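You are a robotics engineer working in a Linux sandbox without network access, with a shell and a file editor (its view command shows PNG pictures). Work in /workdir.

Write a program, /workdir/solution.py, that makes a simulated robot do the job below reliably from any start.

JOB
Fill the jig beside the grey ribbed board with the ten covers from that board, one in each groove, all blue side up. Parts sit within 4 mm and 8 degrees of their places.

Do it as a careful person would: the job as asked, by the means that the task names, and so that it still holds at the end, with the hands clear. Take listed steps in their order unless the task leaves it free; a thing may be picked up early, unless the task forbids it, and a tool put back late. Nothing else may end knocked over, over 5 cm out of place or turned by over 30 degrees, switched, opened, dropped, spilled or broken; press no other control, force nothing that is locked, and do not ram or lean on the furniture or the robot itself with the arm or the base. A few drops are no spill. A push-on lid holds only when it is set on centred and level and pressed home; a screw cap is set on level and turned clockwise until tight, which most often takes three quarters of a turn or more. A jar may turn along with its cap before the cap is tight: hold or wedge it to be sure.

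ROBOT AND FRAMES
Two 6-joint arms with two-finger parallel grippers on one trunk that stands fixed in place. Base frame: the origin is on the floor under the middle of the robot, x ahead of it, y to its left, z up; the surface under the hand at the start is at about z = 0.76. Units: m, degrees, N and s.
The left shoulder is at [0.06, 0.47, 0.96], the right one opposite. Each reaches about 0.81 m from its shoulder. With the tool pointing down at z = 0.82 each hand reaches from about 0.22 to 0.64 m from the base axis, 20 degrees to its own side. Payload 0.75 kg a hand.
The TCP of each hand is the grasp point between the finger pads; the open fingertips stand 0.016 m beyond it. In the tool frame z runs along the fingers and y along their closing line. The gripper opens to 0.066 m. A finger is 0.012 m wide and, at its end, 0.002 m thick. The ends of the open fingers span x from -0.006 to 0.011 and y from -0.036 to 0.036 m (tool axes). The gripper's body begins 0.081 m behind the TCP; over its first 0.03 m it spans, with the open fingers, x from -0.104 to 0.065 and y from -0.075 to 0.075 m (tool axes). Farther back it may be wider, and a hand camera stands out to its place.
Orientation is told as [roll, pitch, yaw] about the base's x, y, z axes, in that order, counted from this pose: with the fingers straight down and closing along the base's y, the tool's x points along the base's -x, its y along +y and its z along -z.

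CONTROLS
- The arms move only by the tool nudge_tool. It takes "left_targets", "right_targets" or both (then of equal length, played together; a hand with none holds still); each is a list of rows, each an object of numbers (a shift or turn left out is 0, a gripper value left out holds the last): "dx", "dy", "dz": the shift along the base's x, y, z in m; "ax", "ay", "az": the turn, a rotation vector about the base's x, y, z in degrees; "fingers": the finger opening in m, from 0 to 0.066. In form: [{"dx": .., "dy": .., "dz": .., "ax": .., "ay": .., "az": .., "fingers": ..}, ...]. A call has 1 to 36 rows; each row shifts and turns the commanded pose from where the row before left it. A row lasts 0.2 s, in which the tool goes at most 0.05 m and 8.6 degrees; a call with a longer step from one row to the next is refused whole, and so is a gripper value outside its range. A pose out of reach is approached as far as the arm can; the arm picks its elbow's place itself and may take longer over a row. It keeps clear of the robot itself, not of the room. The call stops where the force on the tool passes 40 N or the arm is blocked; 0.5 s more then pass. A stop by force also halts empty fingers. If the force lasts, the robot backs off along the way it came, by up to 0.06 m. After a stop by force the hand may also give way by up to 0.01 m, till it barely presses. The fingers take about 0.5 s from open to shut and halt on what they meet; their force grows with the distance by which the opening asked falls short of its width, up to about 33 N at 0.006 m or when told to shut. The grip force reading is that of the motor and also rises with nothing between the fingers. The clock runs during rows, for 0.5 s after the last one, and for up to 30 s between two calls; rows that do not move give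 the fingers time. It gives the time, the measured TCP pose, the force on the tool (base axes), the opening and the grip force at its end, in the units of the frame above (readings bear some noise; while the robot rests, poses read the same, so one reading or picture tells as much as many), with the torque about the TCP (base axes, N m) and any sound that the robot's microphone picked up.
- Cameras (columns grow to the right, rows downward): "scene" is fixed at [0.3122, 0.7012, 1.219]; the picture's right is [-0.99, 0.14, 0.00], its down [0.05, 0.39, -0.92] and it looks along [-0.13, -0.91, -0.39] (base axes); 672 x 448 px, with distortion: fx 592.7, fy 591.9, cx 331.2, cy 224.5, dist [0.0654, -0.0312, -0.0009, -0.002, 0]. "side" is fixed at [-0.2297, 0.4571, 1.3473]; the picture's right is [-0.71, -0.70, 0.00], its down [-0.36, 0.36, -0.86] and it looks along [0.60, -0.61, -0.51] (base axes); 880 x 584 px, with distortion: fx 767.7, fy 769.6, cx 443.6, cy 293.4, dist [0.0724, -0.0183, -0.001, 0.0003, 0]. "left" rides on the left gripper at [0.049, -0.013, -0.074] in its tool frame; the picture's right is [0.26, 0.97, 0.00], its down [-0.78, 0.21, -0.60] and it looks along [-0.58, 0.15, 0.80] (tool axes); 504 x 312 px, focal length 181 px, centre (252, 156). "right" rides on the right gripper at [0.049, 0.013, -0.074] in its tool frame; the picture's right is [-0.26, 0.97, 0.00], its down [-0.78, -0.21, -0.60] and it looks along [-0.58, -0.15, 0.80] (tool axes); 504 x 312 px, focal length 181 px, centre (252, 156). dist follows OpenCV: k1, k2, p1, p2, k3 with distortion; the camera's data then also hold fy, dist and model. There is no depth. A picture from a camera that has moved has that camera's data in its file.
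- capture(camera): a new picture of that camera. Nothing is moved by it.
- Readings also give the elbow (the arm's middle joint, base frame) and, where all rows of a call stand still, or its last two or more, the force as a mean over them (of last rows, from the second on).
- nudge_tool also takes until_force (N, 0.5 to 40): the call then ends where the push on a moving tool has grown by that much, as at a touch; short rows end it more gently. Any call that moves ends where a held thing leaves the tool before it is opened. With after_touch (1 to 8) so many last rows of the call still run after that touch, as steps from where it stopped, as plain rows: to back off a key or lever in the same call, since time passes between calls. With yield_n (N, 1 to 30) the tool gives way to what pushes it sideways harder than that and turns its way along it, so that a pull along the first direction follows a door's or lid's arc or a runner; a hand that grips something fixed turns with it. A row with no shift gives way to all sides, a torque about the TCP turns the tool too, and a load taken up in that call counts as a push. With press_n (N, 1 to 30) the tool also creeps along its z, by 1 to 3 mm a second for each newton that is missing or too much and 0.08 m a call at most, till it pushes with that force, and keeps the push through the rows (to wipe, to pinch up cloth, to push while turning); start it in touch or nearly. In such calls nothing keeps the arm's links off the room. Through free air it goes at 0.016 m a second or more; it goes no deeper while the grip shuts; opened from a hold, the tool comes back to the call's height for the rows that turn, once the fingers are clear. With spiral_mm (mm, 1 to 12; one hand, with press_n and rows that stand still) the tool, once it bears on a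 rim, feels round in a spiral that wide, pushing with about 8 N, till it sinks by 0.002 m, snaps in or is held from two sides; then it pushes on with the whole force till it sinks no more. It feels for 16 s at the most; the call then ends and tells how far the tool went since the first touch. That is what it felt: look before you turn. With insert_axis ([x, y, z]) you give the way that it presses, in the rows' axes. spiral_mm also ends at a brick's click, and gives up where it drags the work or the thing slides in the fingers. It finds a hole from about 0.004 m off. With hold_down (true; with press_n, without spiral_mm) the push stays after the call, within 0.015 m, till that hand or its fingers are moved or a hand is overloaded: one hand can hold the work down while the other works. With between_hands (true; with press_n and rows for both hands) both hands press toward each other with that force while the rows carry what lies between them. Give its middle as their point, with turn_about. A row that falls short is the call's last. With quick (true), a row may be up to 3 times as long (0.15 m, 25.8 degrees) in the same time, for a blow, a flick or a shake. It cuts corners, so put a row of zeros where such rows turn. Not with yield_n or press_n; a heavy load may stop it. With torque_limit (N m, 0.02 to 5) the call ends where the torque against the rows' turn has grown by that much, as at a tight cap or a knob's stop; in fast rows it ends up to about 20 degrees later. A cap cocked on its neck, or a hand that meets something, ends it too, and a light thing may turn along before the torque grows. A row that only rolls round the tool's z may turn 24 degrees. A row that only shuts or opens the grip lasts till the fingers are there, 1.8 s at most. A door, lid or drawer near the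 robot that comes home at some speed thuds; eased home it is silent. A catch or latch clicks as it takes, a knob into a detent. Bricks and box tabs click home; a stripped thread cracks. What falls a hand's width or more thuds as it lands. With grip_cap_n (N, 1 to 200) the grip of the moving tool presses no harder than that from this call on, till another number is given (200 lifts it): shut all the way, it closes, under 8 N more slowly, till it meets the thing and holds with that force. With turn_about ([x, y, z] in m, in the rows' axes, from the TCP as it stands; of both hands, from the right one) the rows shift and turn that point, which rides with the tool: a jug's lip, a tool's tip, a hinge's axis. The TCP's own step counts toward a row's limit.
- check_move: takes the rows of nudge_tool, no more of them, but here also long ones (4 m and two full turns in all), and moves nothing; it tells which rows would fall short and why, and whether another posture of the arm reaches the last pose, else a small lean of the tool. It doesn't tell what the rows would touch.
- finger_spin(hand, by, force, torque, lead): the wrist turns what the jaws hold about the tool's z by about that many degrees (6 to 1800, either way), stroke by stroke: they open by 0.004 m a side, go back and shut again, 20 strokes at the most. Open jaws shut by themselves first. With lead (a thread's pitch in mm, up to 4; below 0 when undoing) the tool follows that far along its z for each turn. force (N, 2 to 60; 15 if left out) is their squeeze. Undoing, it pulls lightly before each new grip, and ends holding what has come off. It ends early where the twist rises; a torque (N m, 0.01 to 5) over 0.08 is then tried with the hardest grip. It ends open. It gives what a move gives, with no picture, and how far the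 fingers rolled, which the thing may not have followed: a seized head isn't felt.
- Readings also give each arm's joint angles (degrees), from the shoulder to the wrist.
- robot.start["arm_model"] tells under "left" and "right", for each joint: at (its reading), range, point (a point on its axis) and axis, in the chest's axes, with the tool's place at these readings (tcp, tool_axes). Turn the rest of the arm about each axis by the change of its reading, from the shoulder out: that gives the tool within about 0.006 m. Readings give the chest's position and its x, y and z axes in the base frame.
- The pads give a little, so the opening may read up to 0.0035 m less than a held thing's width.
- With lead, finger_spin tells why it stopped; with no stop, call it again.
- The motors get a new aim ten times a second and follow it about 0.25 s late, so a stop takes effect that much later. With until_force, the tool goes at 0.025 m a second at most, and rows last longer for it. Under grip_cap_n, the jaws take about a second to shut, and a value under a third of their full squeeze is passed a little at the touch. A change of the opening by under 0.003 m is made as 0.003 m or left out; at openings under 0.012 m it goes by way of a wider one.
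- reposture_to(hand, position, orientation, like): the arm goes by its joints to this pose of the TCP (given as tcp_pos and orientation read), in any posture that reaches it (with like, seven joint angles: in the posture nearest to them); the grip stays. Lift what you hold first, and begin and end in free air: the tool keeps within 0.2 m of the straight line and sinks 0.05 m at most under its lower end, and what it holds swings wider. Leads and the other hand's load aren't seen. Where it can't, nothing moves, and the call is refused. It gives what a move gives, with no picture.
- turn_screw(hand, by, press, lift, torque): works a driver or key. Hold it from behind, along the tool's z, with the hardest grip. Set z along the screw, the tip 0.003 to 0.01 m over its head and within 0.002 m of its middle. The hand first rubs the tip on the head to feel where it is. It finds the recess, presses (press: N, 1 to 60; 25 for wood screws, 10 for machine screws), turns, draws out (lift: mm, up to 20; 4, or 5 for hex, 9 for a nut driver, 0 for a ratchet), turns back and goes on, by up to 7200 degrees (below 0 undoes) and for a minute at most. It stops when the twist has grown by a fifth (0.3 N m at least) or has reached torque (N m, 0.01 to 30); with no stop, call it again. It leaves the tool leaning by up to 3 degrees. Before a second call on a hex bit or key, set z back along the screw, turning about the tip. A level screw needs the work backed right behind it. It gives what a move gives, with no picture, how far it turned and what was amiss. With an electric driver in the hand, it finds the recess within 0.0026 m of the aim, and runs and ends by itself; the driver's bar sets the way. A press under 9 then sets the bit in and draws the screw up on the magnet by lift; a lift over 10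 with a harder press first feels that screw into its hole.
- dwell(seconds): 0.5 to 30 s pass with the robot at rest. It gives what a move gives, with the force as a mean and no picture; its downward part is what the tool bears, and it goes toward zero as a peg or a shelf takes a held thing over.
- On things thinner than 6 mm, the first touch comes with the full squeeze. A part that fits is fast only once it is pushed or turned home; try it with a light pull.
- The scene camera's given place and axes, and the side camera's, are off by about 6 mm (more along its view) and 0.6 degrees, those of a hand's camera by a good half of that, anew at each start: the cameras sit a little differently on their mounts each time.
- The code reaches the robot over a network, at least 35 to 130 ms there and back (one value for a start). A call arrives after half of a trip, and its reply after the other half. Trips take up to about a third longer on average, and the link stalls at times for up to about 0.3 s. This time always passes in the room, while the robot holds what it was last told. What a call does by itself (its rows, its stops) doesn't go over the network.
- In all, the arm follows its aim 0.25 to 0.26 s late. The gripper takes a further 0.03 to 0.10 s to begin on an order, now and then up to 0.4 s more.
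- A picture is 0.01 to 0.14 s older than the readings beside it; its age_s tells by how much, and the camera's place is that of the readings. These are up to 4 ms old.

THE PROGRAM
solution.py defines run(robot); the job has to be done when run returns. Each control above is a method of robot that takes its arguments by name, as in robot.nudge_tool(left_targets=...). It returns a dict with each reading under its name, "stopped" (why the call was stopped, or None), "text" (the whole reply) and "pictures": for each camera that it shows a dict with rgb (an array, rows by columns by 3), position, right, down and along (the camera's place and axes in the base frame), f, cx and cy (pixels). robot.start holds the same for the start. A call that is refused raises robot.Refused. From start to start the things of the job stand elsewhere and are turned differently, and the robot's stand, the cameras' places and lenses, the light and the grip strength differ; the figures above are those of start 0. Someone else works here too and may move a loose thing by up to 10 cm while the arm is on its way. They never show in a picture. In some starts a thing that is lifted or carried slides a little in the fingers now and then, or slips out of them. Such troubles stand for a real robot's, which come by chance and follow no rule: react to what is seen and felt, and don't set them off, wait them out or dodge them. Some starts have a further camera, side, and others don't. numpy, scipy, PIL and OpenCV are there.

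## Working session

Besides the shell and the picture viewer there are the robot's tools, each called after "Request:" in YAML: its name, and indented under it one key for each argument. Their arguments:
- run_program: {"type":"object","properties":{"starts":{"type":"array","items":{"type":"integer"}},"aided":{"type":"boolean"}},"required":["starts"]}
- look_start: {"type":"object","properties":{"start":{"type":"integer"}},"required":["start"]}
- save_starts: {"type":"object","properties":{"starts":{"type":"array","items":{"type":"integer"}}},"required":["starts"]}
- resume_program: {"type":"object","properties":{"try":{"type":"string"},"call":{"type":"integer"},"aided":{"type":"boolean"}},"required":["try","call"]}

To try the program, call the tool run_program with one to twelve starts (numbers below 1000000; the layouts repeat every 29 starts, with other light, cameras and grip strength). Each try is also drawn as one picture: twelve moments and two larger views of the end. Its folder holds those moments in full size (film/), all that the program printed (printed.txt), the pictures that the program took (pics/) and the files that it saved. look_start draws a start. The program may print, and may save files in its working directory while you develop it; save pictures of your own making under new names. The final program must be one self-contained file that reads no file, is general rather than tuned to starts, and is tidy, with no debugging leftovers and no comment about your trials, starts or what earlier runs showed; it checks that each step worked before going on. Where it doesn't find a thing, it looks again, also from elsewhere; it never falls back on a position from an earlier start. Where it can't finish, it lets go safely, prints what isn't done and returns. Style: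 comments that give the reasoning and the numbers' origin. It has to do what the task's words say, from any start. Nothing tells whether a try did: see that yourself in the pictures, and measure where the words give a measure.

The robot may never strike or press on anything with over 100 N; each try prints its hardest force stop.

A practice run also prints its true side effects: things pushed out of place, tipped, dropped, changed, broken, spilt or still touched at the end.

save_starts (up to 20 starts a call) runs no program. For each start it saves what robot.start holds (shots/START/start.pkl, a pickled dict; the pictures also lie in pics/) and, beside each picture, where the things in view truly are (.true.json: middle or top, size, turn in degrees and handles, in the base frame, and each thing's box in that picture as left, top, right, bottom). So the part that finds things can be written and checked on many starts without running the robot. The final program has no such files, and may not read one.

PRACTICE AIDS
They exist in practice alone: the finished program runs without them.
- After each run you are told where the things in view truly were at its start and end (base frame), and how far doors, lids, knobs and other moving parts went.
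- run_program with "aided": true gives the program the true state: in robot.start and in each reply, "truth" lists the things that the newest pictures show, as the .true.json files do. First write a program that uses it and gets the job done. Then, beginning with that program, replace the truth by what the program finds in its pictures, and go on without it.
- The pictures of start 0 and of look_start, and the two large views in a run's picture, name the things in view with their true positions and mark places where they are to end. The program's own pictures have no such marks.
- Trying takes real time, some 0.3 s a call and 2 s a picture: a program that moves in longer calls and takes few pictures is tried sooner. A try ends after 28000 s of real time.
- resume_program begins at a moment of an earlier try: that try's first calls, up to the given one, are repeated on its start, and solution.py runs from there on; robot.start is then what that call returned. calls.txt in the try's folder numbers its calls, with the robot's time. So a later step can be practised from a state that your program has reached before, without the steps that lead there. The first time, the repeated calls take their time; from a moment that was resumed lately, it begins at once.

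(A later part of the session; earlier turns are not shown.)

```bash
cd /workdir; cat src/50_job.py
```

```text
# ---------------------------------------------------------------------------
# The job
# ---------------------------------------------------------------------------

HOVER = 25 * MM          # the last look before a grip or a release is taken from this far
PICK_WIDTH = 24 * MM     # 5 mm to spare on each side, and the neighbours are 26 mm away
RELEASE_WIDTH = 15.5 * MM  # the least that is over 3 mm more than a grip; smaller changes aren't made directly
FINGER_ROOM = 3.7 * MM   # over seated covers, which flip out if an edge is touched: 1 mm of pad, 2.5 mm of error
COMB_WIDTH = 26 * MM     # takes in a cover that has ridden up to the crest between two grooves
PRESS_WIDTH = 8 * MM     # both fingertips are on one cover's face
HANDOVER_WIDTH = 45 * MM
GRIP_DEPTH = 3.3 * MM    # below a blue face; at about 1 mm the closing fingers roll the cover over
GRIP_OFFSET = 9 * MM     # off the middle: clear of the ribs, and with room for the other hand
HAND_GAP = 19 * MM       # between two hands on one cover; their fingertips are 10 mm wide
LEANS = np.arange(-30, 31, 5) * DEG   # about the closing line; 15 degrees give 55 mm more reach
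MOST_STEPS = 300         # a blue cover takes two steps and an orange one five, so about 40 in all
MOST_SETBACKS = 30       # room for every cover to slip, and for each to be hard to pick up again
MOST_COMBINGS = 3        # of one cover; if it still seems rolled then, the pictures mislead
MOST_ROLL = 7.5 * DEG    # rolls are seen to about 3 degrees; up to 10 a cover rights itself, from 14 it stays
DETOUR = 25              # what putting a cover down and taking it up again counts, like degrees of lean
# Scores of spot_on_jig, for orange and for blue: what a tidy jig stays under, and what a cover gives even in glare.
SURE_ON_JIG, FAINT_ON_JIG = (0.6, 0.12), (0.12, 0.05)
HALF_TURN = spin(z=np.pi)
BENCH = [np.array([x, y]) for x in (0.3, 0.45) for y in np.arange(-0.3, 0.31, 0.15)]   # places to search
MAT_SPOTS = [pose((x, y, TABLE), (0, 0, np.pi / 2))
             for x in np.arange(0.28, 0.44, 0.03) for y in np.arange(-0.09, 0.1, 0.03)]


class Cover:
    """A cover whose frame lies in its rim, with z toward the side that the hand sees."""

    def __init__(self, T, blue):
        self.pose, self.blue = T, blue
        self.gripped_at = T     # for one in the fingers: where it was before it may have slid
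        self.by_ends = False    # to be gripped so, instead of by its sides
        self.deep = False       # so far between the fingers that it would fall too far into its groove
        self.on_edge = False    # rolled by a quarter turn in the fingers
        self.set_aside = False  # to be put down, so that the hand is free to look round

    def corners(self):
        depth = -COVER_THICK if self.blue else COVER_THICK
        return apply(self.pose, [[x, y, z] for x in (-33 * MM, 33 * MM) for y in (-7 * MM, 7 * MM) for z in (0, depth)])


def grasp(blue, lean, offset=GRIP_OFFSET):
    """The tip's pose in a cover's frame. The pads have to span the 2.3 mm of straight wall at the rim,
    but in the jig each millimetre beyond that adds to the cover's fall."""
    depth = GRIP_DEPTH - 2.5 * MM * abs(np.sin(lean)) if blue else 1.2 * MM
    return shift(offset, 0, -depth) @ FINGERS_DOWN @ spin(y=lean)


def grasps(blue):
    return np.array([grasp(blue, lean) for lean in LEANS])


def end_grasp(lean):
    """The same for a grip by the two ends, with the fingertips' lower corners on the centre line."""
    return spin(z=np.pi / 2) @ FINGERS_DOWN @ spin(y=lean) @ shift(np.clip(lean / (10 * DEG), -1, 1) * 3 * MM)


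def both_ways(poses):
    """Each pose, and next to it the same turned by half a turn."""
    return np.array([T @ turn for T in poses for turn in (np.eye(4), HALF_TURN)]).reshape(-1, 4, 4)


def within(T, half, points):
    return (np.abs(apply(inv(T), points)[..., :2]) < half).all(-1)


def distance(T, point):
    return np.linalg.norm(T[:2, 3] - point[:2])


def fingertips(tip, width, inner=COVER_HALF[1] + MM):
    """Points under the ends of both fingers, on their way from this opening in to a cover's sides."""
    return apply(tip, [[x, side * y, 0] for x in np.linspace(-4.6 * MM, 5.5 * MM, 5) for side in (1, -1)
                       for y in np.linspace(inner, width / 2 + 3 * MM, 4)])


class Job:
    def __init__(self, robot):
        self.robot = robot
        self.left, self.right = self.arms = Arm(robot, "left"), Arm(robot, "right")
        self.board = self.jig = None
        self.loose = []                # covers that lie about; those on the board move with it
        self.filled = np.zeros(len(GROOVES), bool)    # with a cover, blue side up
        self.askew = np.zeros(len(GROOVES), bool)     # which is rolled
        self.pressed = np.zeros(len(GROOVES), bool)   # level, since a hand was last at work there
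        self.combings = np.zeros(len(GROOVES), int)
        self.parked = set()
        self.taken_spots = []          # resting places that turned out not to be free
        self.misses = []               # (arm, place) of grips that failed
        self.views = []                # the last inspection's pictures, each with the jig's pose in it
        self.phantoms = []             # places where what looked like a cover couldn't be picked up
        self.stock_taken = self.upset = self.done = False
        self.setbacks = self.searches = 0
        self.last_place = np.array([0.33, 0.0])   # where a hand last let go or had a setback

    def other(self, arm):
        return self.right if arm is self.left else self.left

    def park(self, arm):
        if arm not in self.parked:
            arm.pass_through(shift(0.31, 0.38 * arm.outward, 1.0) @ FINGERS_DOWN)
            self.parked.add(arm)

    def use(self, arm):
        """The arms share the middle of the bench, so only one works there at a time."""
        self.park(self.other(arm))
        self.parked.discard(arm)

    # What lies where

    def on_board(self, T):
        return within(self.board, BOARD_HALF + 10 * MM, T[:3, 3])

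    def on_jig(self, T):
        return self.jig is not None and within(self.jig, JIG_HALF, T[:3, 3])

    def cluttered(self):
        return any(self.on_jig(cover.pose) for cover in self.loose)

    def sunk(self, T):
        """Whether a cover at T lies lengthwise in a groove."""
        return within(self.jig, [6 * MM, JIG_HALF[1] - 9 * MM], T[:3, 3]) and abs(np.sin(heading(T) - heading(self.jig))) < 0.14

    def in_groove(self, cover):
        """The same for a loose cover; a blue one in a groove wouldn't count as loose."""
        return not cover.blue and self.sunk(cover.pose)

    def hide_jig(self, picture):
        """Orange covers are told by their outline, which the jig's own edges would mimic."""
        picture.hide(apply(self.jig, list(itertools.product(*zip(-JIG_HALF - MM, JIG_HALF + MM), (0, TABLE - JIG_TOP)))))

    def seat(self, groove):
        return self.jig @ shift(0, GROOVES[groove], SEAT)

    def ground(self, points, without=None):
        """The height of what lies under each point, leaving out a cover at the given pose."""
        height = np.full(points.shape[:-1], TABLE)
        height[within(self.board, BOARD_HALF, points)] = TABLE + 3 * MM
        for x in (-57, -19, 19, 57):
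            height[within(self.board @ shift(x * MM), [2.5 * MM, 96 * MM], points)] = BOARD_TOP
        if self.jig is not None:
            height[within(self.jig, JIG_HALF, points)] = JIG_TOP
            for groove in np.flatnonzero(self.filled):
                height[within(self.seat(groove), COVER_HALF + MM, points)] = JIG_TOP + SEAT
        for cover in self.loose:
            if cover is not without:
                under = within(cover.pose, COVER_HALF, points)
                height[under] = np.maximum(height[under], cover.pose[2, 3] + (0 if cover.blue else COVER_THICK))
        return height

    def resting(self, picture, T, blue, without):
        """The pose of a cover seen at T if it rests on what lies under it: it bridges the
        two supports, one on each side of its middle, that hold the middle highest."""
        T = pose(T[:3, 3], (0, 0, heading(T)))
        s = np.arange(0.5, 28, 1) * MM
        ahead, behind = (self.ground(apply(T, np.outer(s * side, [1, 0, 0])), without) for side in (1, -1))
        slope = (ahead[:, None] - behind) / (s[:, None] + s)
        middle = behind + slope * s - 0.002 * np.abs(slope)
        best = np.unravel_index(middle.argmax(), middle.shape)
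        return picture.along_ray(T, middle[best] + blue * COVER_THICK) @ spin(y=-np.arctan(slope[best]))

    def measure(self, picture, T, blue, without=None):
        """The cover at about pose T, or None if no cover's outline is there."""
        for _ in range(2):
            fit = fit_cover(picture, self.resting(picture, T, blue, without), blue,
                            picture.spread(4 * MM, 6 * DEG, 0.5 * MM, 1 * DEG))
            T = fit.pose
        note("    cover", blue, T[:3, 3] / MM, round(heading(T) / DEG), fit.count, round(fit.share, 2))  # DEV
        # A cover fills 40 % of this rectangle; the edge of an orange jig fills far more.
        alone = blue or within(self.board, BOARD_HALF, T[:3, 3]) or picture.shares(T, COVER_HALF + 6 * MM)[3] < 0.58
        # Highlights can take up much of the outline, but only on the mat does glare look like a cover.
        sure = fit.count >= 18 and fit.share > (0.45 if self.on_board(T) else 0.65)
        return Cover(T, blue) if sure and alone else None

    def gather(self, picture, around, half, wanted, colours=(True, False)):
        """Note the covers in a rectangle that aren't known yet."""
        for blue in colours:
            for T in spot_covers(picture, flat(around, BOARD_TOP + 2 * MM), half, blue):
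                cover = wanted(T) and self.measure(picture, T, blue)
                if cover and self.is_new(cover.pose):
                    self.loose.append(cover)

    def is_known(self, T, without=None):
        return any(within(known.pose, [25 * MM, 9 * MM], T[:3, 3]) and abs(np.sin(heading(T) - heading(known.pose))) < 0.35
                   for known in self.loose if known is not without)

    def is_new(self, T):
        phantom = sum(distance(T, place) < 10 * MM for place in self.phantoms) >= 2 and not self.on_board(T)
        return not (phantom or self.is_known(T))

    def missing(self):
        return len(GROOVES) - self.filled.sum() - len(self.loose)

    def see_board(self, arm, picture, point, radius):
        if self.board is None:
            riders, fits = [], find_boards(picture, shift(*point), radius, 90, [])
        else:
            riders = [cover for cover in self.loose if self.on_board(cover.pose)]
            parts = [resting_part(inv(self.board) @ cover.pose, cover.blue) for cover in riders
                     if abs(cover.pose[2, 3] - BOARD_TOP - cover.blue * COVER_THICK) < MM and cover.pose[2, 2] > np.cos(2 * DEG)]
            fits = find_boards(picture, shift(*point) @ spin(z=heading(self.board)), radius, 45, parts)
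        if not fits:
            return False
        board = flat(arm.level(picture, max(fits, key=lambda fit: fit.count), BOARD_TOP), BOARD_TOP)
        for cover in riders:
            cover.pose = board @ inv(self.board) @ cover.pose
        self.board = board
        note("  board", board[:3, 3] / MM, round(heading(board) / DEG, 1))  # DEV
        return True

    def see_jig(self, arm, picture, point, radius):
        """Other jigs stand on the bench too: ours is the empty one nearest the board, and is then followed."""
        if self.jig is None:
            last = self.board
            fits = [fit for fit in find_jigs(picture, shift(*point), radius, 90, [])
                    if picture.shares(fit.pose, JIG_HALF - 8 * MM)[2] < 0.05]
        else:
            last, parts = self.jig, [seated_part(groove) for groove in np.flatnonzero(self.filled & ~self.askew)]
            fits = [fit for fit in find_jigs(picture, shift(*point) @ spin(z=heading(last)), radius, 60, parts)
                    if distance(fit.pose, last[:2, 3]) < 0.16]
        if not fits:
            return False
        fit = max(fits, key=lambda fit: fit.count - 0.5 * distance(fit.pose, last[:2, 3]) / MM)
        self.jig = flat(arm.level(picture, fit, JIG_TOP), JIG_TOP)
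        note("  jig", self.jig[:3, 3] / MM, round(heading(self.jig) / DEG, 1))  # DEV
        return True

    def track_board(self, arm, picture):
        """From close by: where the board was, or where someone has moved it."""
        return any(self.see_board(arm, picture, self.board[:2, 3], radius) for radius in (0.04, 0.13))

    def track_jig(self, arm, picture):
        return any(self.see_jig(arm, picture, self.jig[:2, 3], radius) for radius in (0.04, 0.13))

    def overview(self, point, height, arm=None):
        """A picture from above a point. The fingers hide least just ahead of the camera."""
        arm = arm or (self.left if point[1] > 0 else self.right)
        self.use(arm)
        ahead = np.array([min(point[0], 0.47), point[1]]) - arm.shoulder[:2]
        tips = arm.shoulder[:2] + unit(ahead) * min(np.linalg.norm(ahead) - 0.35 * height, 0.51)
        view = pose((*tips, TABLE + height), (0, 0, np.arctan2(ahead[1], ahead[0]))) @ FINGERS_DOWN
        arm.go(view, None if arm.held else OPEN)
        return arm, self.look(arm)

    def seek(self, see, guess, arm=None):
        """Look for the board or the jig where it should be, then farther and farther from there.
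        An arm that is given holds a cover, and keeps it low."""
        for point in [guess] + sorted(BENCH, key=lambda point: np.linalg.norm(point - guess)):
            viewer, picture = self.overview(point, 0.12 if arm else 0.23, arm)
            if see(viewer, picture, point, 0.15):
                return picture
        raise Setback("the board or the jig isn't to be seen")

    def point_at(self, place, offset, back):
        """The arm and the tip's pose, in the frame of a place, that point at it with least effort."""
        options = [(arm, lean, turn @ shift(offset) @ FINGERS_DOWN @ spin(y=lean) @ shift(z=-back))
                   for arm in self.arms for turn in (np.eye(4), HALF_TURN) for lean in LEANS]
        arm, _, tip = min(options, key=lambda option: option[0].effort(place @ option[2]) + abs(option[1]) / DEG)
        self.use(arm)
        return arm, tip

    def view_jig(self, along, back):
        """A picture of the jig from over a point along it, with its middle in the part that the fingers leave free."""
        for _ in range(3):
            arm, tip = self.point_at(self.jig @ shift(y=along), 15 * MM, back)
            arm.go(self.jig @ shift(y=along) @ tip, OPEN)
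            picture, was = arm.look(), self.jig
            if not self.track_jig(arm, picture):
                self.seek(self.see_jig, self.jig[:2, 3])
            elif distance(self.jig, was[:2, 3]) < 0.03:
                return picture
        raise Setback("the jig isn't to be seen from close above")
< truncated lines 278-522 >
...z=12 * MM) @ tip, [3 * MM, 1.5 * MM, 3 * MM], width)
        for beyond in (3 * MM, 6 * MM, 9 * MM):
            arm.press(tip[2, 3] - room(tip) - beyond)
            note("  felt", beyond / MM, room(arm.tip) / MM)  # DEV
            if room(arm.tip) > 1.8 * MM - beyond:
                arm.lift -= room(arm.tip)
                arm.doubt, arm.levelled_at = np.array([0.4 * MM, arm.doubt[1]]), arm.tip
                break
        arm.move_by([0, 0, HOVER])

    def pick(self, arm, cover, lean):
        self.use(arm)
        self.misses.append((arm, cover.pose[:2, 3]))
        self.phantoms.append(cover.pose[:2, 3])
        # One from the jig is set aside, as it may have hidden others.
        from_jig = within(self.jig, JIG_HALF + 20 * MM, cover.pose[:3, 3]) and not self.on_board(cover.pose)
        felt = missed = False
        tip, width = self.clear_grip(cover, lean)
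        for _ in range(8):
            arm.go(shift(z=HOVER) @ tip, width)
            was = cover.pose
            picture = self.find_again(arm, cover)
            tip, width = self.clear_grip(cover, lean, cover.pose @ inv(was) @ tip)
            away = gap(shift(z=HOVER) @ tip, arm.tip)
            note("  away", away / np.repeat([MM, DEG], 3))  # DEV
            if np.linalg.norm(away[:3]) > 10 * MM or np.linalg.norm(away[3:]) > 8 * DEG:
                continue
            if picture.doubt[0] > 1.1 * MM and not felt:
                self.feel_height(arm, cover, tip, width)
                felt = True
                continue
            # The finger that touches first rolls a blue cover on its belly, by 15 degrees for each millimetre.
            across = (0.8 if cover.blue or cover.by_ends else 1.5) * MM
            arm.settle(shift(z=-1.2 * MM * missed) @ tip, [2 * MM, across, 0.6 * MM], width)
            arm.set_fingers(0.0)
            note("  shut", arm.width, apply(inv(tip), arm.tip[:3, 3]) / MM)  # DEV
            # The hand may rise while the fingers shut, which leaves them too high on the cover.
            if arm.grips_cover() and (missed or arm.tip[2, 3] < tip[2, 3] + (1.8 if cover.blue else 3.5) * MM):
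                break
            arm.set_fingers(width)
            arm.move_by([0, 0, HOVER])
            if missed:
                raise Setback("the fingers don't close on a cover")
            missed = True
        else:
            raise Setback("the hand doesn't get above the cover")
        self.loose.remove(cover)
        arm.held = (Cover if cover.by_ends else centred)(inv(arm.tip) @ cover.pose, cover.blue)
        if from_jig:
            arm.held.set_aside, self.stock_taken = True, False
        arm.move_by([0, 0, HOVER])
        del self.misses[-1], self.phantoms[-1]
        self.look(arm)

    def release_pose(self, arm, place, room):
        """The tip's pose that holds the cover right over a place, just clear and with room under the fingertips."""
        tip = place @ inv(arm.held.pose)
        points = fingertips(tip, RELEASE_WIDTH)
        return shift(z=max((self.ground(points) + room - points[:, 2]).max(), MM)) @ tip

    def let_go(self, arm):
        width = OPEN if arm.width > RELEASE_WIDTH else PICK_WIDTH if arm.held.on_edge else RELEASE_WIDTH
        arm.held, self.last_place = None, arm.tip[:2, 3]
        arm.set_fingers(width)
        arm.move_by([0, 0, HOVER])

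    def fill(self, arm, groove, way):
        """Only 2 mm are left between seated covers, too little for a finger. So the cover is let go
        with its belly in the groove's mouth and the fingertips just above its neighbours."""
        def target():
            return self.release_pose(arm, self.seat(groove) @ (HALF_TURN if way else np.eye(4)), FINGER_ROOM)

        note("fill", arm.side, groove, way)  # DEV
        arm.go(shift(z=HOVER) @ target())
        for attempt in range(9):
            if not self.track_jig(arm, self.look(arm)):
                raise Setback("the jig isn't where it was")
            tip = target()
            if arm.effort(tip, FULL_REACH) == np.inf:
                return
            miss = gap(np.eye(4), inv(self.seat(groove)) @ arm.tip @ inv(tip) @ self.seat(groove))
            note("  miss", miss / np.repeat([MM, DEG], 3), "fall", round(((tip @ arm.held.pose)[2, 3] - JIG_TOP - SEAT) / MM, 1))  # DEV
            if (np.abs(miss) < np.r_[2 * MM, 1.1 * MM, 0.8 * MM, 4 * DEG, 4 * DEG, 1.5 * DEG] * (1 + attempt / 10)).all():
                break
            if np.linalg.norm(miss[:2]) > 12 * MM or np.linalg.norm(miss[3:]) > 8 * DEG:
                arm.go(shift(z=HOVER) @ tip)
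            elif not arm.settle(tip, [1.6 * MM, 0.8 * MM, 0.6 * MM]) and arm.tip[2, 3] > tip[2, 3] + 1.2 * MM:
                raise Setback("something is in the way over a groove")
        else:
            raise Setback("the cover doesn't come to its groove")
        self.let_go(arm)
        self.filled[groove], self.pressed[:] = True, False
        picture = arm.look()
        if not self.track_jig(arm, picture):
            raise Setback("the jig doesn't look as it should")
        for near in np.flatnonzero(self.filled & (np.abs(GROOVES - GROOVES[groove]) < 20 * MM)):
            if near == groove or picture.shares(self.seat(near), COVER_HALF)[0] > 0.7:
                roll, doubt = fit_roll(picture, self.jig, near) or (np.inf, 0)
                if abs(roll) > MOST_ROLL + 1.5 * doubt and self.combings[near] < MOST_COMBINGS:
                    raise Setback("a cover may not lie level in its groove")

    def press_level(self, groove):
        """Friction keeps a rolled cover so, and a roll of up to 13 degrees hardly shows. So both fingertips,
        side by side on its face, press each cover level. If it is seen to be rolled, they first close
        just above its neighbours, which pushes its raised edge back into the groove."""
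        note("press", groove, self.askew[groove])  # DEV
        arm, tip = self.point_at(self.seat(groove), 0, 0)
        tip = shift(z=-fingertips(tip, PRESS_WIDTH)[:, 2].min()) @ tip
        for height in (HOVER, 10 * MM):
            arm.go(self.seat(groove) @ shift(z=height) @ tip, COMB_WIDTH)
            if not self.track_jig(arm, arm.look()):
                raise Setback("the jig isn't where it was")
        if self.askew[groove]:
            self.combings[groove] += 1
            self.pressed[max(groove - 1, 0):groove + 2] = False
            arm.settle(self.seat(groove) @ shift(z=2 * MM) @ tip, [3 * MM, 0.8 * MM, 0.5 * MM])
            arm.set_fingers(COMB_WIDTH / 2)
        arm.settle(self.seat(groove) @ shift(z=6 * MM) @ tip, [3 * MM, 0.6 * MM, MM], PRESS_WIDTH)
        arm.press((self.seat(groove) @ tip)[2, 3] - 2 * MM)
        note("  pressed", apply(inv(self.seat(groove) @ tip), arm.tip[:3, 3]) / MM, round(arm.width / MM, 1))  # DEV
        self.pressed[groove] = True
        arm.move_by([0, 0, HOVER])

    def put_down(self, arm, spot):
        """Leave the cover on a resting place, from where either arm can take it."""
        def place():
            return spot @ shift(z=arm.held.blue * COVER_THICK)

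        note("put", arm.side, spot[:3, 3] / MM)  # DEV
        arm.go(shift(z=HOVER) @ place() @ inv(arm.held.pose))
        picture = self.look(arm)
        if self.on_board(spot):
            on_board = inv(self.board) @ spot
            if not self.track_board(arm, picture):
                self.seek(self.see_board, self.board[:2, 3], arm)
                return
            spot = self.board @ on_board
            if distance(place() @ inv(arm.held.pose), arm.tip[:2, 3]) > 15 * MM:
                return
            _, _, blue, orange = picture.shares(spot, COVER_HALF + [3 * MM, 12 * MM])
            free = blue + orange < 0.1
        else:
            self.track_board(arm, picture) or self.track_jig(arm, picture)
            _, mat, blue, _ = picture.shares(spot, COVER_HALF + [8 * MM, 14 * MM])
            free = mat + blue > 0.9 and mat > 0.3
        if not free:
            self.taken_spots.append(spot[:2, 3])
            return
        cover = Cover(place(), arm.held.blue)
        arm.settle(self.release_pose(arm, cover.pose, 2 * MM), [2 * MM, 2 * MM, MM])
        self.let_go(arm)
        self.loose.append(cover)

    def turn_over(self, giver):
        """The hands meet level and face to face, so the taker gets the cover from its blue side."""
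        taker = self.other(giver)
        self.parked.clear()
        note("turn over", giver.side)  # DEV
        # 0.14 m up, the grippers' bodies clear the bench by 0.06 m.
        meeting = shift(0.35, np.clip(self.board[1, 3], -0.02, 0.12), TABLE + 0.14) @ spin(x=-np.pi / 2)
        if giver is self.right:
            meeting = meeting @ spin(y=np.pi)
        giver.go(meeting @ inv(giver.held.pose))
        self.look(giver)
        face = giver.tip @ giver.held.pose @ spin(y=np.pi)
        offset = np.clip(HAND_GAP - inv(giver.held.pose)[0, 3], GRIP_OFFSET, 20 * MM)
        # Seen against the other hand, the cover's distance is only known to 5 mm, so reach well past it.
        grip = grasp(True, 0, offset) @ shift(z=10 * MM - GRIP_DEPTH)

        taker.go(face @ grip @ shift(z=-0.1), HANDOVER_WIDTH)
        spread = np.array([15 * MM, 15 * MM, 12 * MM, 3 * DEG, 4 * DEG, 6 * DEG])
        for stand_off in (60 * MM, 25 * MM):
            taker.settle(face @ grip @ shift(z=-stand_off), np.full(3, 5 * MM), back=30 * MM)
            picture = taker.look()
            starts = spot_covers(picture, face, np.full(2, 30 * MM), True, 18) + [face]
            fit = max((fit_cover(picture, face, True, spread, T) for T in starts), key=lambda fit: fit.count)
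            note("  face", gap(np.eye(4), inv(face) @ fit.pose) / np.repeat([MM, DEG], 3), fit.count, round(fit.share, 2), fit.doubt / np.repeat([MM, DEG], 3))  # DEV
            if fit.count < 20 or fit.share < 0.6:
                raise Setback("the cover isn't to be seen in the other hand")
            face, spread = fit.pose, np.hypot(fit.doubt, np.repeat([3 * MM, 0.5 * DEG], 3))
        taker.settle(face @ grip, [2 * MM, 1.2 * MM, 1.2 * MM], back=30 * MM)
        held = centred(inv(taker.tip) @ face, True)
        taker.set_fingers(0.0)
        if not taker.grips_cover():
            raise Setback("the second hand didn't close on the cover")
        giver.held, taker.held, held.deep = None, held, True
        giver.set_fingers(HANDOVER_WIDTH)
        giver.move_by(-0.06 * giver.tip[:3, 2])
        self.use(taker)
        self.look(taker)

    def deliver(self, arm):
        if not (arm.held.blue or arm.held.set_aside):
            return self.turn_over(arm)
        self.use(arm)
        grip, spots = inv(arm.held.pose)[None], self.spots()
        direct, detour = self.to_grooves(arm, grip), self.to_spots(arm, grip, spots)
        if not (arm.held.deep or arm.held.set_aside) and direct.min(initial=np.inf) < detour.min(initial=np.inf):
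            self.fill(arm, self.grooves()[direct.argmin() // 2], direct.argmin() % 2)
        elif detour.min(initial=np.inf) < np.inf:
            self.put_down(arm, both_ways(spots)[detour.argmin()])
        else:
            raise Setback("there is no place within reach for the cover")

    def back_off(self):
        """After a setback: the commands are set anew, and the hands draw back from whatever they are at."""
        reply = self.robot.dwell(seconds=0.5)
        for arm in self.arms:
            arm.read(reply)
            arm.take_over()
        for arm in sorted(self.arms, key=lambda arm: arm.held is not None):
            if arm not in self.parked:
                level = arm.tip[2, 2] > -0.5
                if arm.held:
                    arm.held.set_aside = True
                else:
                    arm.set_fingers(HANDOVER_WIDTH if level else max(arm.width, RELEASE_WIDTH))
                arm.move_by(-0.05 * arm.tip[:3, 2] if level else [0, 0, HOVER])

    def step(self):
        """Do the next thing that the job needs."""
        holder = next((arm for arm in self.arms if arm.held), None)
        if holder:
            self.deliver(holder)
        elif not self.stock_taken:
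            self.take_stock()
        elif len(self.to_straighten()) and not self.cluttered():
            self.press_level(self.to_straighten()[0])
            self.inspect_jig()
        elif self.filled.all() and not self.pressed.all():
            self.press_level(self.pressed.argmin())
        elif self.filled.all():
            self.inspect_jig()
            self.done = self.filled.all() and not len(self.to_straighten())
        elif self.loose:
            self.pick(*self.choose())
        else:
            raise Setback("a cover is missing")

    def leave(self, patient):
        """Put down what is held, on a resting place while there is patience, and take the hands away."""
        for arm in self.arms:
            if arm.held and patient:
                arm.held.set_aside = True
                return self.deliver(arm)
        for arm in self.arms:
            if arm.held:
                arm.go(pose((*arm.tip[:2, 3], JIG_TOP + 10 * MM), (0, 0, heading(arm.tip @ FINGERS_DOWN))) @ FINGERS_DOWN)
                self.let_go(arm)
        for arm in self.arms:
            self.park(arm)

    def attempt(self, action, *arguments):
        """After a setback the hands draw back first, and then stock is taken anew."""
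        try:
            if self.upset:
                self.back_off()
                self.upset = False
            action(*arguments)
        except Setback as setback:
            print(f"Setback: {setback}.")
            self.stock_taken, self.upset, self.setbacks = False, True, self.setbacks + 1
            self.last_place = next((arm.tip[:2, 3] for arm in self.arms if arm not in self.parked), self.last_place)

    def work(self):
        for arm in self.arms:
            arm.take_over()
        for _ in range(MOST_STEPS):
            if not self.done and self.setbacks < MOST_SETBACKS:
                self.attempt(self.step)
        for tries in range(10):
            if len(self.parked) < len(self.arms):
                self.attempt(self.leave, tries < 5)
        self.report()

    def report(self):
        undone = [f"groove {groove + 1} has no cover with its blue side up" for groove in np.flatnonzero(~self.filled)]
        undone += [f"the cover in groove {groove + 1} may not lie level" for groove in np.flatnonzero(self.askew)]
        undone += [f"the {arm.side} hand isn't clear of the work" for arm in self.arms if arm not in self.parked]
        if not (self.done or undone):
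            undone = ["the last look at the jig"]
        print("Not done: " + "; ".join(undone) + "." if undone else "All ten covers lie in the jig, blue side up.")


def centred(T, blue):
    """A cover at T in the tip frame, once the jaws have shut on it: midway between them and square to them."""
    return Cover(shift(T[0, 3], 0, T[2, 3]) @ FINGERS_DOWN @ spin(y=np.arctan2(T[2, 0], -T[0, 0])), blue)


def run(robot):
    Job(robot).work()
```

```bash
cd /workdir; sed -n 276,525p src/50_job.py
```

```text
                return picture
        raise Setback("the jig isn't to be seen from close above")

    def inspect_jig(self):
        """Which grooves are filled, and which covers are rolled; any other cover there counts as loose."""
        def rolls(picture, grooves):
            """A row for each groove: the roll weighted by its sureness, and that weight."""
            found = np.zeros((len(GROOVES), 2))
            for groove in grooves:
                roll, doubt = fit_roll(picture, self.jig, groove) or (0, np.inf)
                found[groove] = roll / doubt ** 2, 1 / doubt ** 2
            return found

        self.filled[:] = self.askew[:] = False
        self.loose = [cover for cover in self.loose if not (cover.blue and self.on_jig(cover.pose))]
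        self.views = [(self.view_jig(0, 0.1), self.jig)]
        picture = copy.deepcopy(self.views[0][0])
        blue = np.array([picture.shares(self.seat(groove), COVER_HALF - [6 * MM, 2 * MM])[2] for groove in range(len(GROOVES))])
        seen = rolls(picture, np.flatnonzero(blue > 0.5))
        self.filled = seen[:, 1] > 0
        for groove in np.flatnonzero(self.filled):
            picture.hide(Cover(self.seat(groove), True).corners())
        self.gather(picture, self.jig, JIG_HALF + 10 * MM, lambda T: not self.on_board(T), [True])
        # Other blue that lies lengthwise in a groove is a cover that is rolled, or half hidden by one that is.
        self.loose = [cover for cover in self.loose if not (cover.blue and self.sunk(cover.pose))]
        # A roll shows best at a slant, so each half of the jig is seen from over the other.
        for end in (-1, 1):
            self.views.append((self.view_jig(end * 40 * MM, 0.04), self.jig))
            seen += rolls(self.views[-1][0], np.flatnonzero(self.filled & (end * GROOVES < 0)))
        self.askew = np.abs(seen[:, 0]) > MOST_ROLL * seen[:, 1]
        for T in spot_on_jig(self.views, True, blue > 0.3, SURE_ON_JIG[True]):
            T = self.jig @ T
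            if self.on_jig(T) and not self.sunk(T) and self.is_new(T):
                self.loose.append(Cover(T, True))
        tipped = [groove for groove in self.grooves() if blue[groove] > 0.3]
        self.filled[tipped] = self.askew[tipped] = True
        note(" filled", self.filled.astype(int), "askew", np.flatnonzero(self.askew), "rolls", seen[:, 0] / np.maximum(seen[:, 1], 1e-9) / DEG)  # DEV

    def take_stock(self):
        """Find all ten covers: in the jig, on the board, or else on the mat."""
        self.loose = []
        if self.jig is not None:
            self.inspect_jig()
        # The hand's cameras see the bench in front of the robot from about its middle.
        guess = np.array([0.36, 0.08]) if self.board is None else self.board[:2, 3]
        picture = self.seek(self.see_board, guess)
        if distance(self.board, guess) > 0.05:
            picture = self.seek(self.see_board, self.board[:2, 3])
        self.gather(picture, self.board, BOARD_HALF + 10 * MM, self.on_board)
        if self.jig is None:
            self.seek(self.see_jig, self.board[:2, 3] - [0, 0.18])

        if self.missing() > 0:
            if not self.views:
                self.inspect_jig()
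            if not self.cluttered():   # else more may show once the jig is cleared
                self.search()
        self.stock_taken = True
        note(" stock", len(self.loose), self.filled.sum(), [(c.blue, (c.pose[:3, 3] / MM).round()) for c in self.loose if not self.on_board(c.pose)])  # DEV

    def search(self):
        """Look for covers that have fallen: on the jig, where they hardly show, or on the mat."""
        def search_jig(least):
            for blue in (False, True):
                for T in spot_on_jig(self.views, blue, self.filled, least[blue]):
                    T = self.jig @ T
                    if self.missing() > 0 and self.on_jig(T) and self.is_new(T):
                        self.loose.append(Cover(T, blue))

        search_jig(SURE_ON_JIG)
        # Glare and the fingers hide other things from another place, so no two searches are alike.
        aside = [0.04, 0.06] * np.sin(np.array([2.4, 1.7]) * self.searches)
        self.searches += 1
        for point in [self.last_place] + sorted(BENCH, key=lambda point: np.linalg.norm(point - self.last_place)):
            if self.missing() <= 0:
                return
            arm, picture = self.overview(point + aside, 0.16)
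            if distance(self.board, point) < 0.15 and self.see_board(arm, picture, self.board[:2, 3], 0.04):
                self.gather(picture, self.board, BOARD_HALF + 10 * MM, self.on_board)
            margin = 0 if self.see_jig(arm, picture, self.jig[:2, 3], 0.04) else 15 * MM
            self.hide_jig(picture)

            # Covers in trays and other jigs aren't ours: a stray one has mat round it.
            def stray(T):
                return (not self.on_board(T) and not within(self.jig, JIG_HALF + margin, T[:3, 3])
                        and picture.shares(T, COVER_HALF + 12 * MM)[1] > 0.25)

            self.gather(picture, shift(*point), np.full(2, 0.13), stray)
        if self.missing() > 0:
            self.phantoms = []
            search_jig(FAINT_ON_JIG)

    def look(self, arm):
        """A picture. If the hand holds a cover, its place in the fingers is measured anew, as it may slide."""
        picture = arm.look()
        if arm.held and not arm.held.on_edge:
            expected = picture.tip @ arm.held.gripped_at
            pivot = inv(arm.held.gripped_at)[:3, 3] * [1, 0, 0]
            # The jaws fix the cover across; it can only slide and swing between them.
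            spread = [5 * MM, 0.4 * MM, (2.5 if arm.held.deep else 1.2) * MM, 1 * DEG, 4 * DEG, 0.7 * DEG]
            fits = [fit_cover(picture, expected, arm.held.blue, spread, expected @ shift(x * MM) @ spin(y=a * DEG), pivot)
                    for x, a in ((0, 0), (-5, 0), (5, 0), (0, -10), (0, 10))]
            fit = max(fits, key=lambda fit: fit.count + 2 * (fit is fits[0]))
            note("   held", gap(np.eye(4), inv(expected) @ fit.pose) / np.repeat([MM, DEG], 3), "tip in cover", inv(inv(picture.tip) @ fit.pose)[:3, 3] / MM, fit.count, round(fit.share, 2), fit.doubt / np.repeat([MM, DEG], 3))  # DEV
            if fit.count >= 15:
                arm.held.pose = inv(picture.tip) @ fit.pose
                slid = gap(expected, fit.pose)
                if np.linalg.norm(slid[:3]) > 2.5 * MM or np.linalg.norm(slid[3:]) > 4 * DEG:
                    arm.held.gripped_at = arm.held.pose
        if arm.held:
            picture.hide(apply(picture.tip, arm.held.corners()))
        return picture

    # Planning

    def grooves(self):
        """The grooves that are still empty and have nothing lying over them."""
        def free(groove):
            line = apply(self.seat(groove), np.outer(np.linspace(-30, 30, 13) * MM, [1, 0, 0]))
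            return not any(within(cover.pose, COVER_HALF + 5 * MM, line).any() for cover in self.loose)

        return [groove for groove in np.flatnonzero(~self.filled) if free(groove)]

    def to_straighten(self):
        return np.flatnonzero(self.askew & (self.combings < MOST_COMBINGS))

    def spots(self):
        """Free resting places for a cover: on the board's ribs, or on the mat."""
        def free(T):
            area = apply(T, [[x * MM, y * MM, 0] for x in range(-42, 43, 7) for y in range(-24, 25, 6)])
            return self.ground(area).max() <= T[2, 3] + MM and all(distance(T, spot) > 0.02 for spot in self.taken_spots)

        slots = [self.board @ shift(x, y) for x in ROWS for y in SLOTS]
        return [T for T in slots + MAT_SPOTS if free(T)]

    def to_grooves(self, arm, grips):
        """The effort for each free groove, both ways round (rows), and each grip (columns)."""
        return arm.effort(both_ways([self.seat(groove) for groove in self.grooves()])[:, None] @ grips)

    def to_spots(self, arm, grips, spots):
        """The same for resting places, counting in the way from there to the jig with the better arm."""
        places, onward = both_ways(spots)[:, None] @ shift(z=COVER_THICK), np.full(len(spots), 2e3)
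        for helper in self.arms:
            rest = self.to_grooves(helper, grasps(True)).min(0, initial=1e3) + np.abs(LEANS) / DEG
            ways = (helper.effort(places @ grasps(True)) + rest).reshape(-1, 2 * len(LEANS))
            onward = np.minimum(onward, ways.min(1))
        # On the ribs the fingertips have more room than on the mat.
        on_mat = places[:, 0, 2, 3] < BOARD_TOP
        return arm.effort(places @ grips) + (DETOUR + np.repeat(onward, 2) + 5 * on_mat)[:, None]

    def onward(self, arm):
        """For each lean, the effort from a blue cover in this hand to the jig."""
        grips = grasps(True)
        ways = np.vstack([self.to_grooves(arm, grips), self.to_spots(arm, grips, self.spots())])
        return ways.min(0, initial=3e3) + np.abs(LEANS) / DEG

    def choose(self):
        """The easiest cover to deal with next, with the arm, the way round and the lean to take it."""
        onward = {arm: self.onward(arm) for arm in self.arms}
        options = []
        for cover in self.loose:
            # One that lies over the jig is in the way of the others.
            urgency = 500 * within(self.jig, JIG_HALF + 5 * MM, cover.pose[:3, 3])
            missed = [arm for arm, place in self.misses if distance(cover.pose, place) < 0.02]
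            # With no room beside it, a cover is taken by its ends, and with none there either it waits for
            # the others to go. A grip can spare about half its depth. Every third try is made the other way.
            spare = (1.6 if cover.blue else 2.2) * MM
            beside, beyond = (max(min(grip[0] for grip in self.grips(cover, by_ends, 0)) - spare, 0) for by_ends in (False, True))
            urgency -= 40 * min(beside, beyond) / MM
            cover.by_ends = (self.in_groove(cover) or beyond < beside) != (len(missed) % 3 == 2)
            grips = np.array([end_grasp(lean) for lean in LEANS]) if cover.by_ends else grasps(cover.blue)
            for arm in self.arms:
                rest = onward[arm] if cover.blue else np.abs(LEANS) / DEG + 4 * DETOUR + onward[self.other(arm)].min()
                ways = both_ways([cover.pose])
                effort = arm.effort(ways[:, None] @ grips) + rest
                way, lean = np.unravel_index(effort.argmin(), effort.shape)
                options.append((effort[way, lean] + 30 * missed.count(arm) - urgency, arm, cover, ways[way], LEANS[lean]))
        effort, arm, cover, cover.pose, lean = min(options, key=lambda option: option[0])
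        if effort == np.inf:
            raise Setback("no loose cover is within reach")
        note("choose", arm.side, cover.blue, cover.pose[:3, 3] / MM, round(heading(cover.pose) / DEG), "lean", round(lean / DEG), "effort", round(effort))  # DEV
        return arm, cover, lean

    # Handling

    def lacking(self, cover, tip, width):
        """By how much the hand would have to be higher, or may be lower, for its fingers to clear what lies round a cover."""
        backs = [apply(tip, finger_corners(width + MM, side, range(2, 17, 2))) for side in (1, -1)]
        points = np.vstack([fingertips(tip, width, COVER_HALF[0 if width == OPEN else 1] + MM), *backs])
        return (self.ground(points, cover) + 0.4 * MM - points[:, 2]).max()

    def grips(self, cover, by_ends, lean):
        """The grips of one kind on a cover, each as what it lacks, the tip's pose and the opening."""
        if by_ends:
            # A groove keeps a cover within 2 mm of its middle.
            centring = -0.6 * (inv(self.jig) @ cover.pose)[0, 3] * self.in_groove(cover) * self.jig[:3, 0]
            middle = shift(*centring) @ cover.pose @ shift(z=-2.5 * MM if cover.blue else -1.2 * MM)
            grips = [(middle @ shift(y=y * MM) @ end_grasp(lean), OPEN) for y in (0, -2.5, 2.5)]
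        else:
            grips = [(cover.pose @ grasp(cover.blue, lean, x * MM) @ shift(y=y * MM), PICK_WIDTH - narrower * MM)
                     for x in range(-24, 25, 3) for y, narrower in ((0, 0), (0, 5), (-1, 5), (1, 5))]
        return [(self.lacking(cover, tip, width), tip, width) for tip, width in grips]

    def clear_grip(self, cover, lean, last=None):
        """A grip and an opening with which the fingers touch nothing but the cover; at best the last one."""
        grips = self.grips(cover, cover.by_ends, lean)
        best = last if last is not None else grips[0][1] if cover.by_ends else cover.pose @ grasp(cover.blue, lean)
        rise, tip, width = min(grips, key=lambda grip: max(grip[0], 0) + 0.04 * (distance(grip[1], best[:2, 3]) - grip[2]))
        # A deep grip is safer against slips, and an orange cover isn't let fall into a groove from it.
        return shift(z=np.clip(rise, 0 if cover.blue else -2.8 * MM, 2.2 * MM)) @ tip, width

    def find_again(self, arm, cover):
        """Measure a cover from just above it, with the hand levelled by what the cover lies on."""
        picture = arm.look()
        if self.on_board(cover.pose):
            if not self.track_board(arm, picture):
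                raise Setback("the board isn't where it was")
        elif within(self.jig, JIG_HALF + 40 * MM, cover.pose[:3, 3]):
            on_jig = inv(self.jig) @ cover.pose
            if self.track_jig(arm, picture):
                cover.pose = self.jig @ on_jig
            elif self.on_jig(cover.pose):
                raise Setback("the jig isn't where it was")
        if self.on_jig(cover.pose):
            near = spot_on_jig([(picture, self.jig)], cover.blue, self.filled, FAINT_ON_JIG[cover.blue],
                               flat(inv(self.jig) @ cover.pose, 0), np.full(2, 12 * MM), 20)
            seen = near and Cover(self.resting(picture, self.jig @ near[0], cover.blue, cover), cover.blue)
            note("    on jig", near and (near[0][:3, 3] / MM, round(heading(near[0]) / DEG)))  # DEV
        else:
            if not cover.blue:
                self.hide_jig(picture)
            near = [T for T in spot_covers(picture, cover.pose, np.full(2, 20 * MM), cover.blue, 30)
                    if not self.is_known(T, cover)]
            seen = self.measure(picture, min(near, key=lambda T: distance(T, cover.pose[:2, 3]), default=cover.pose),
                                cover.blue, cover)
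        if not seen:
            raise Setback("a cover isn't where it was")
        cover.pose = seen.pose
        return picture

    def feel_height(self, arm, cover, tip, width):
        """Where pictures don't give the hand's height, touch the ground with the fingers on both sides of the cover."""
        def room(tip):
            points = fingertips(tip, width, width / 2)
            return (points[:, 2] - self.ground(points, cover)).min()

        arm.settle(shift(z=12 * MM) @ tip, [3 * MM, 1.5 * MM, 3 * MM], width)
        for beyond in (3 * MM, 6 * MM, 9 * MM):
            arm.press(tip[2, 3] - room(tip) - beyond)
            note("  felt", beyond / MM, room(arm.tip) / MM)  # DEV
```

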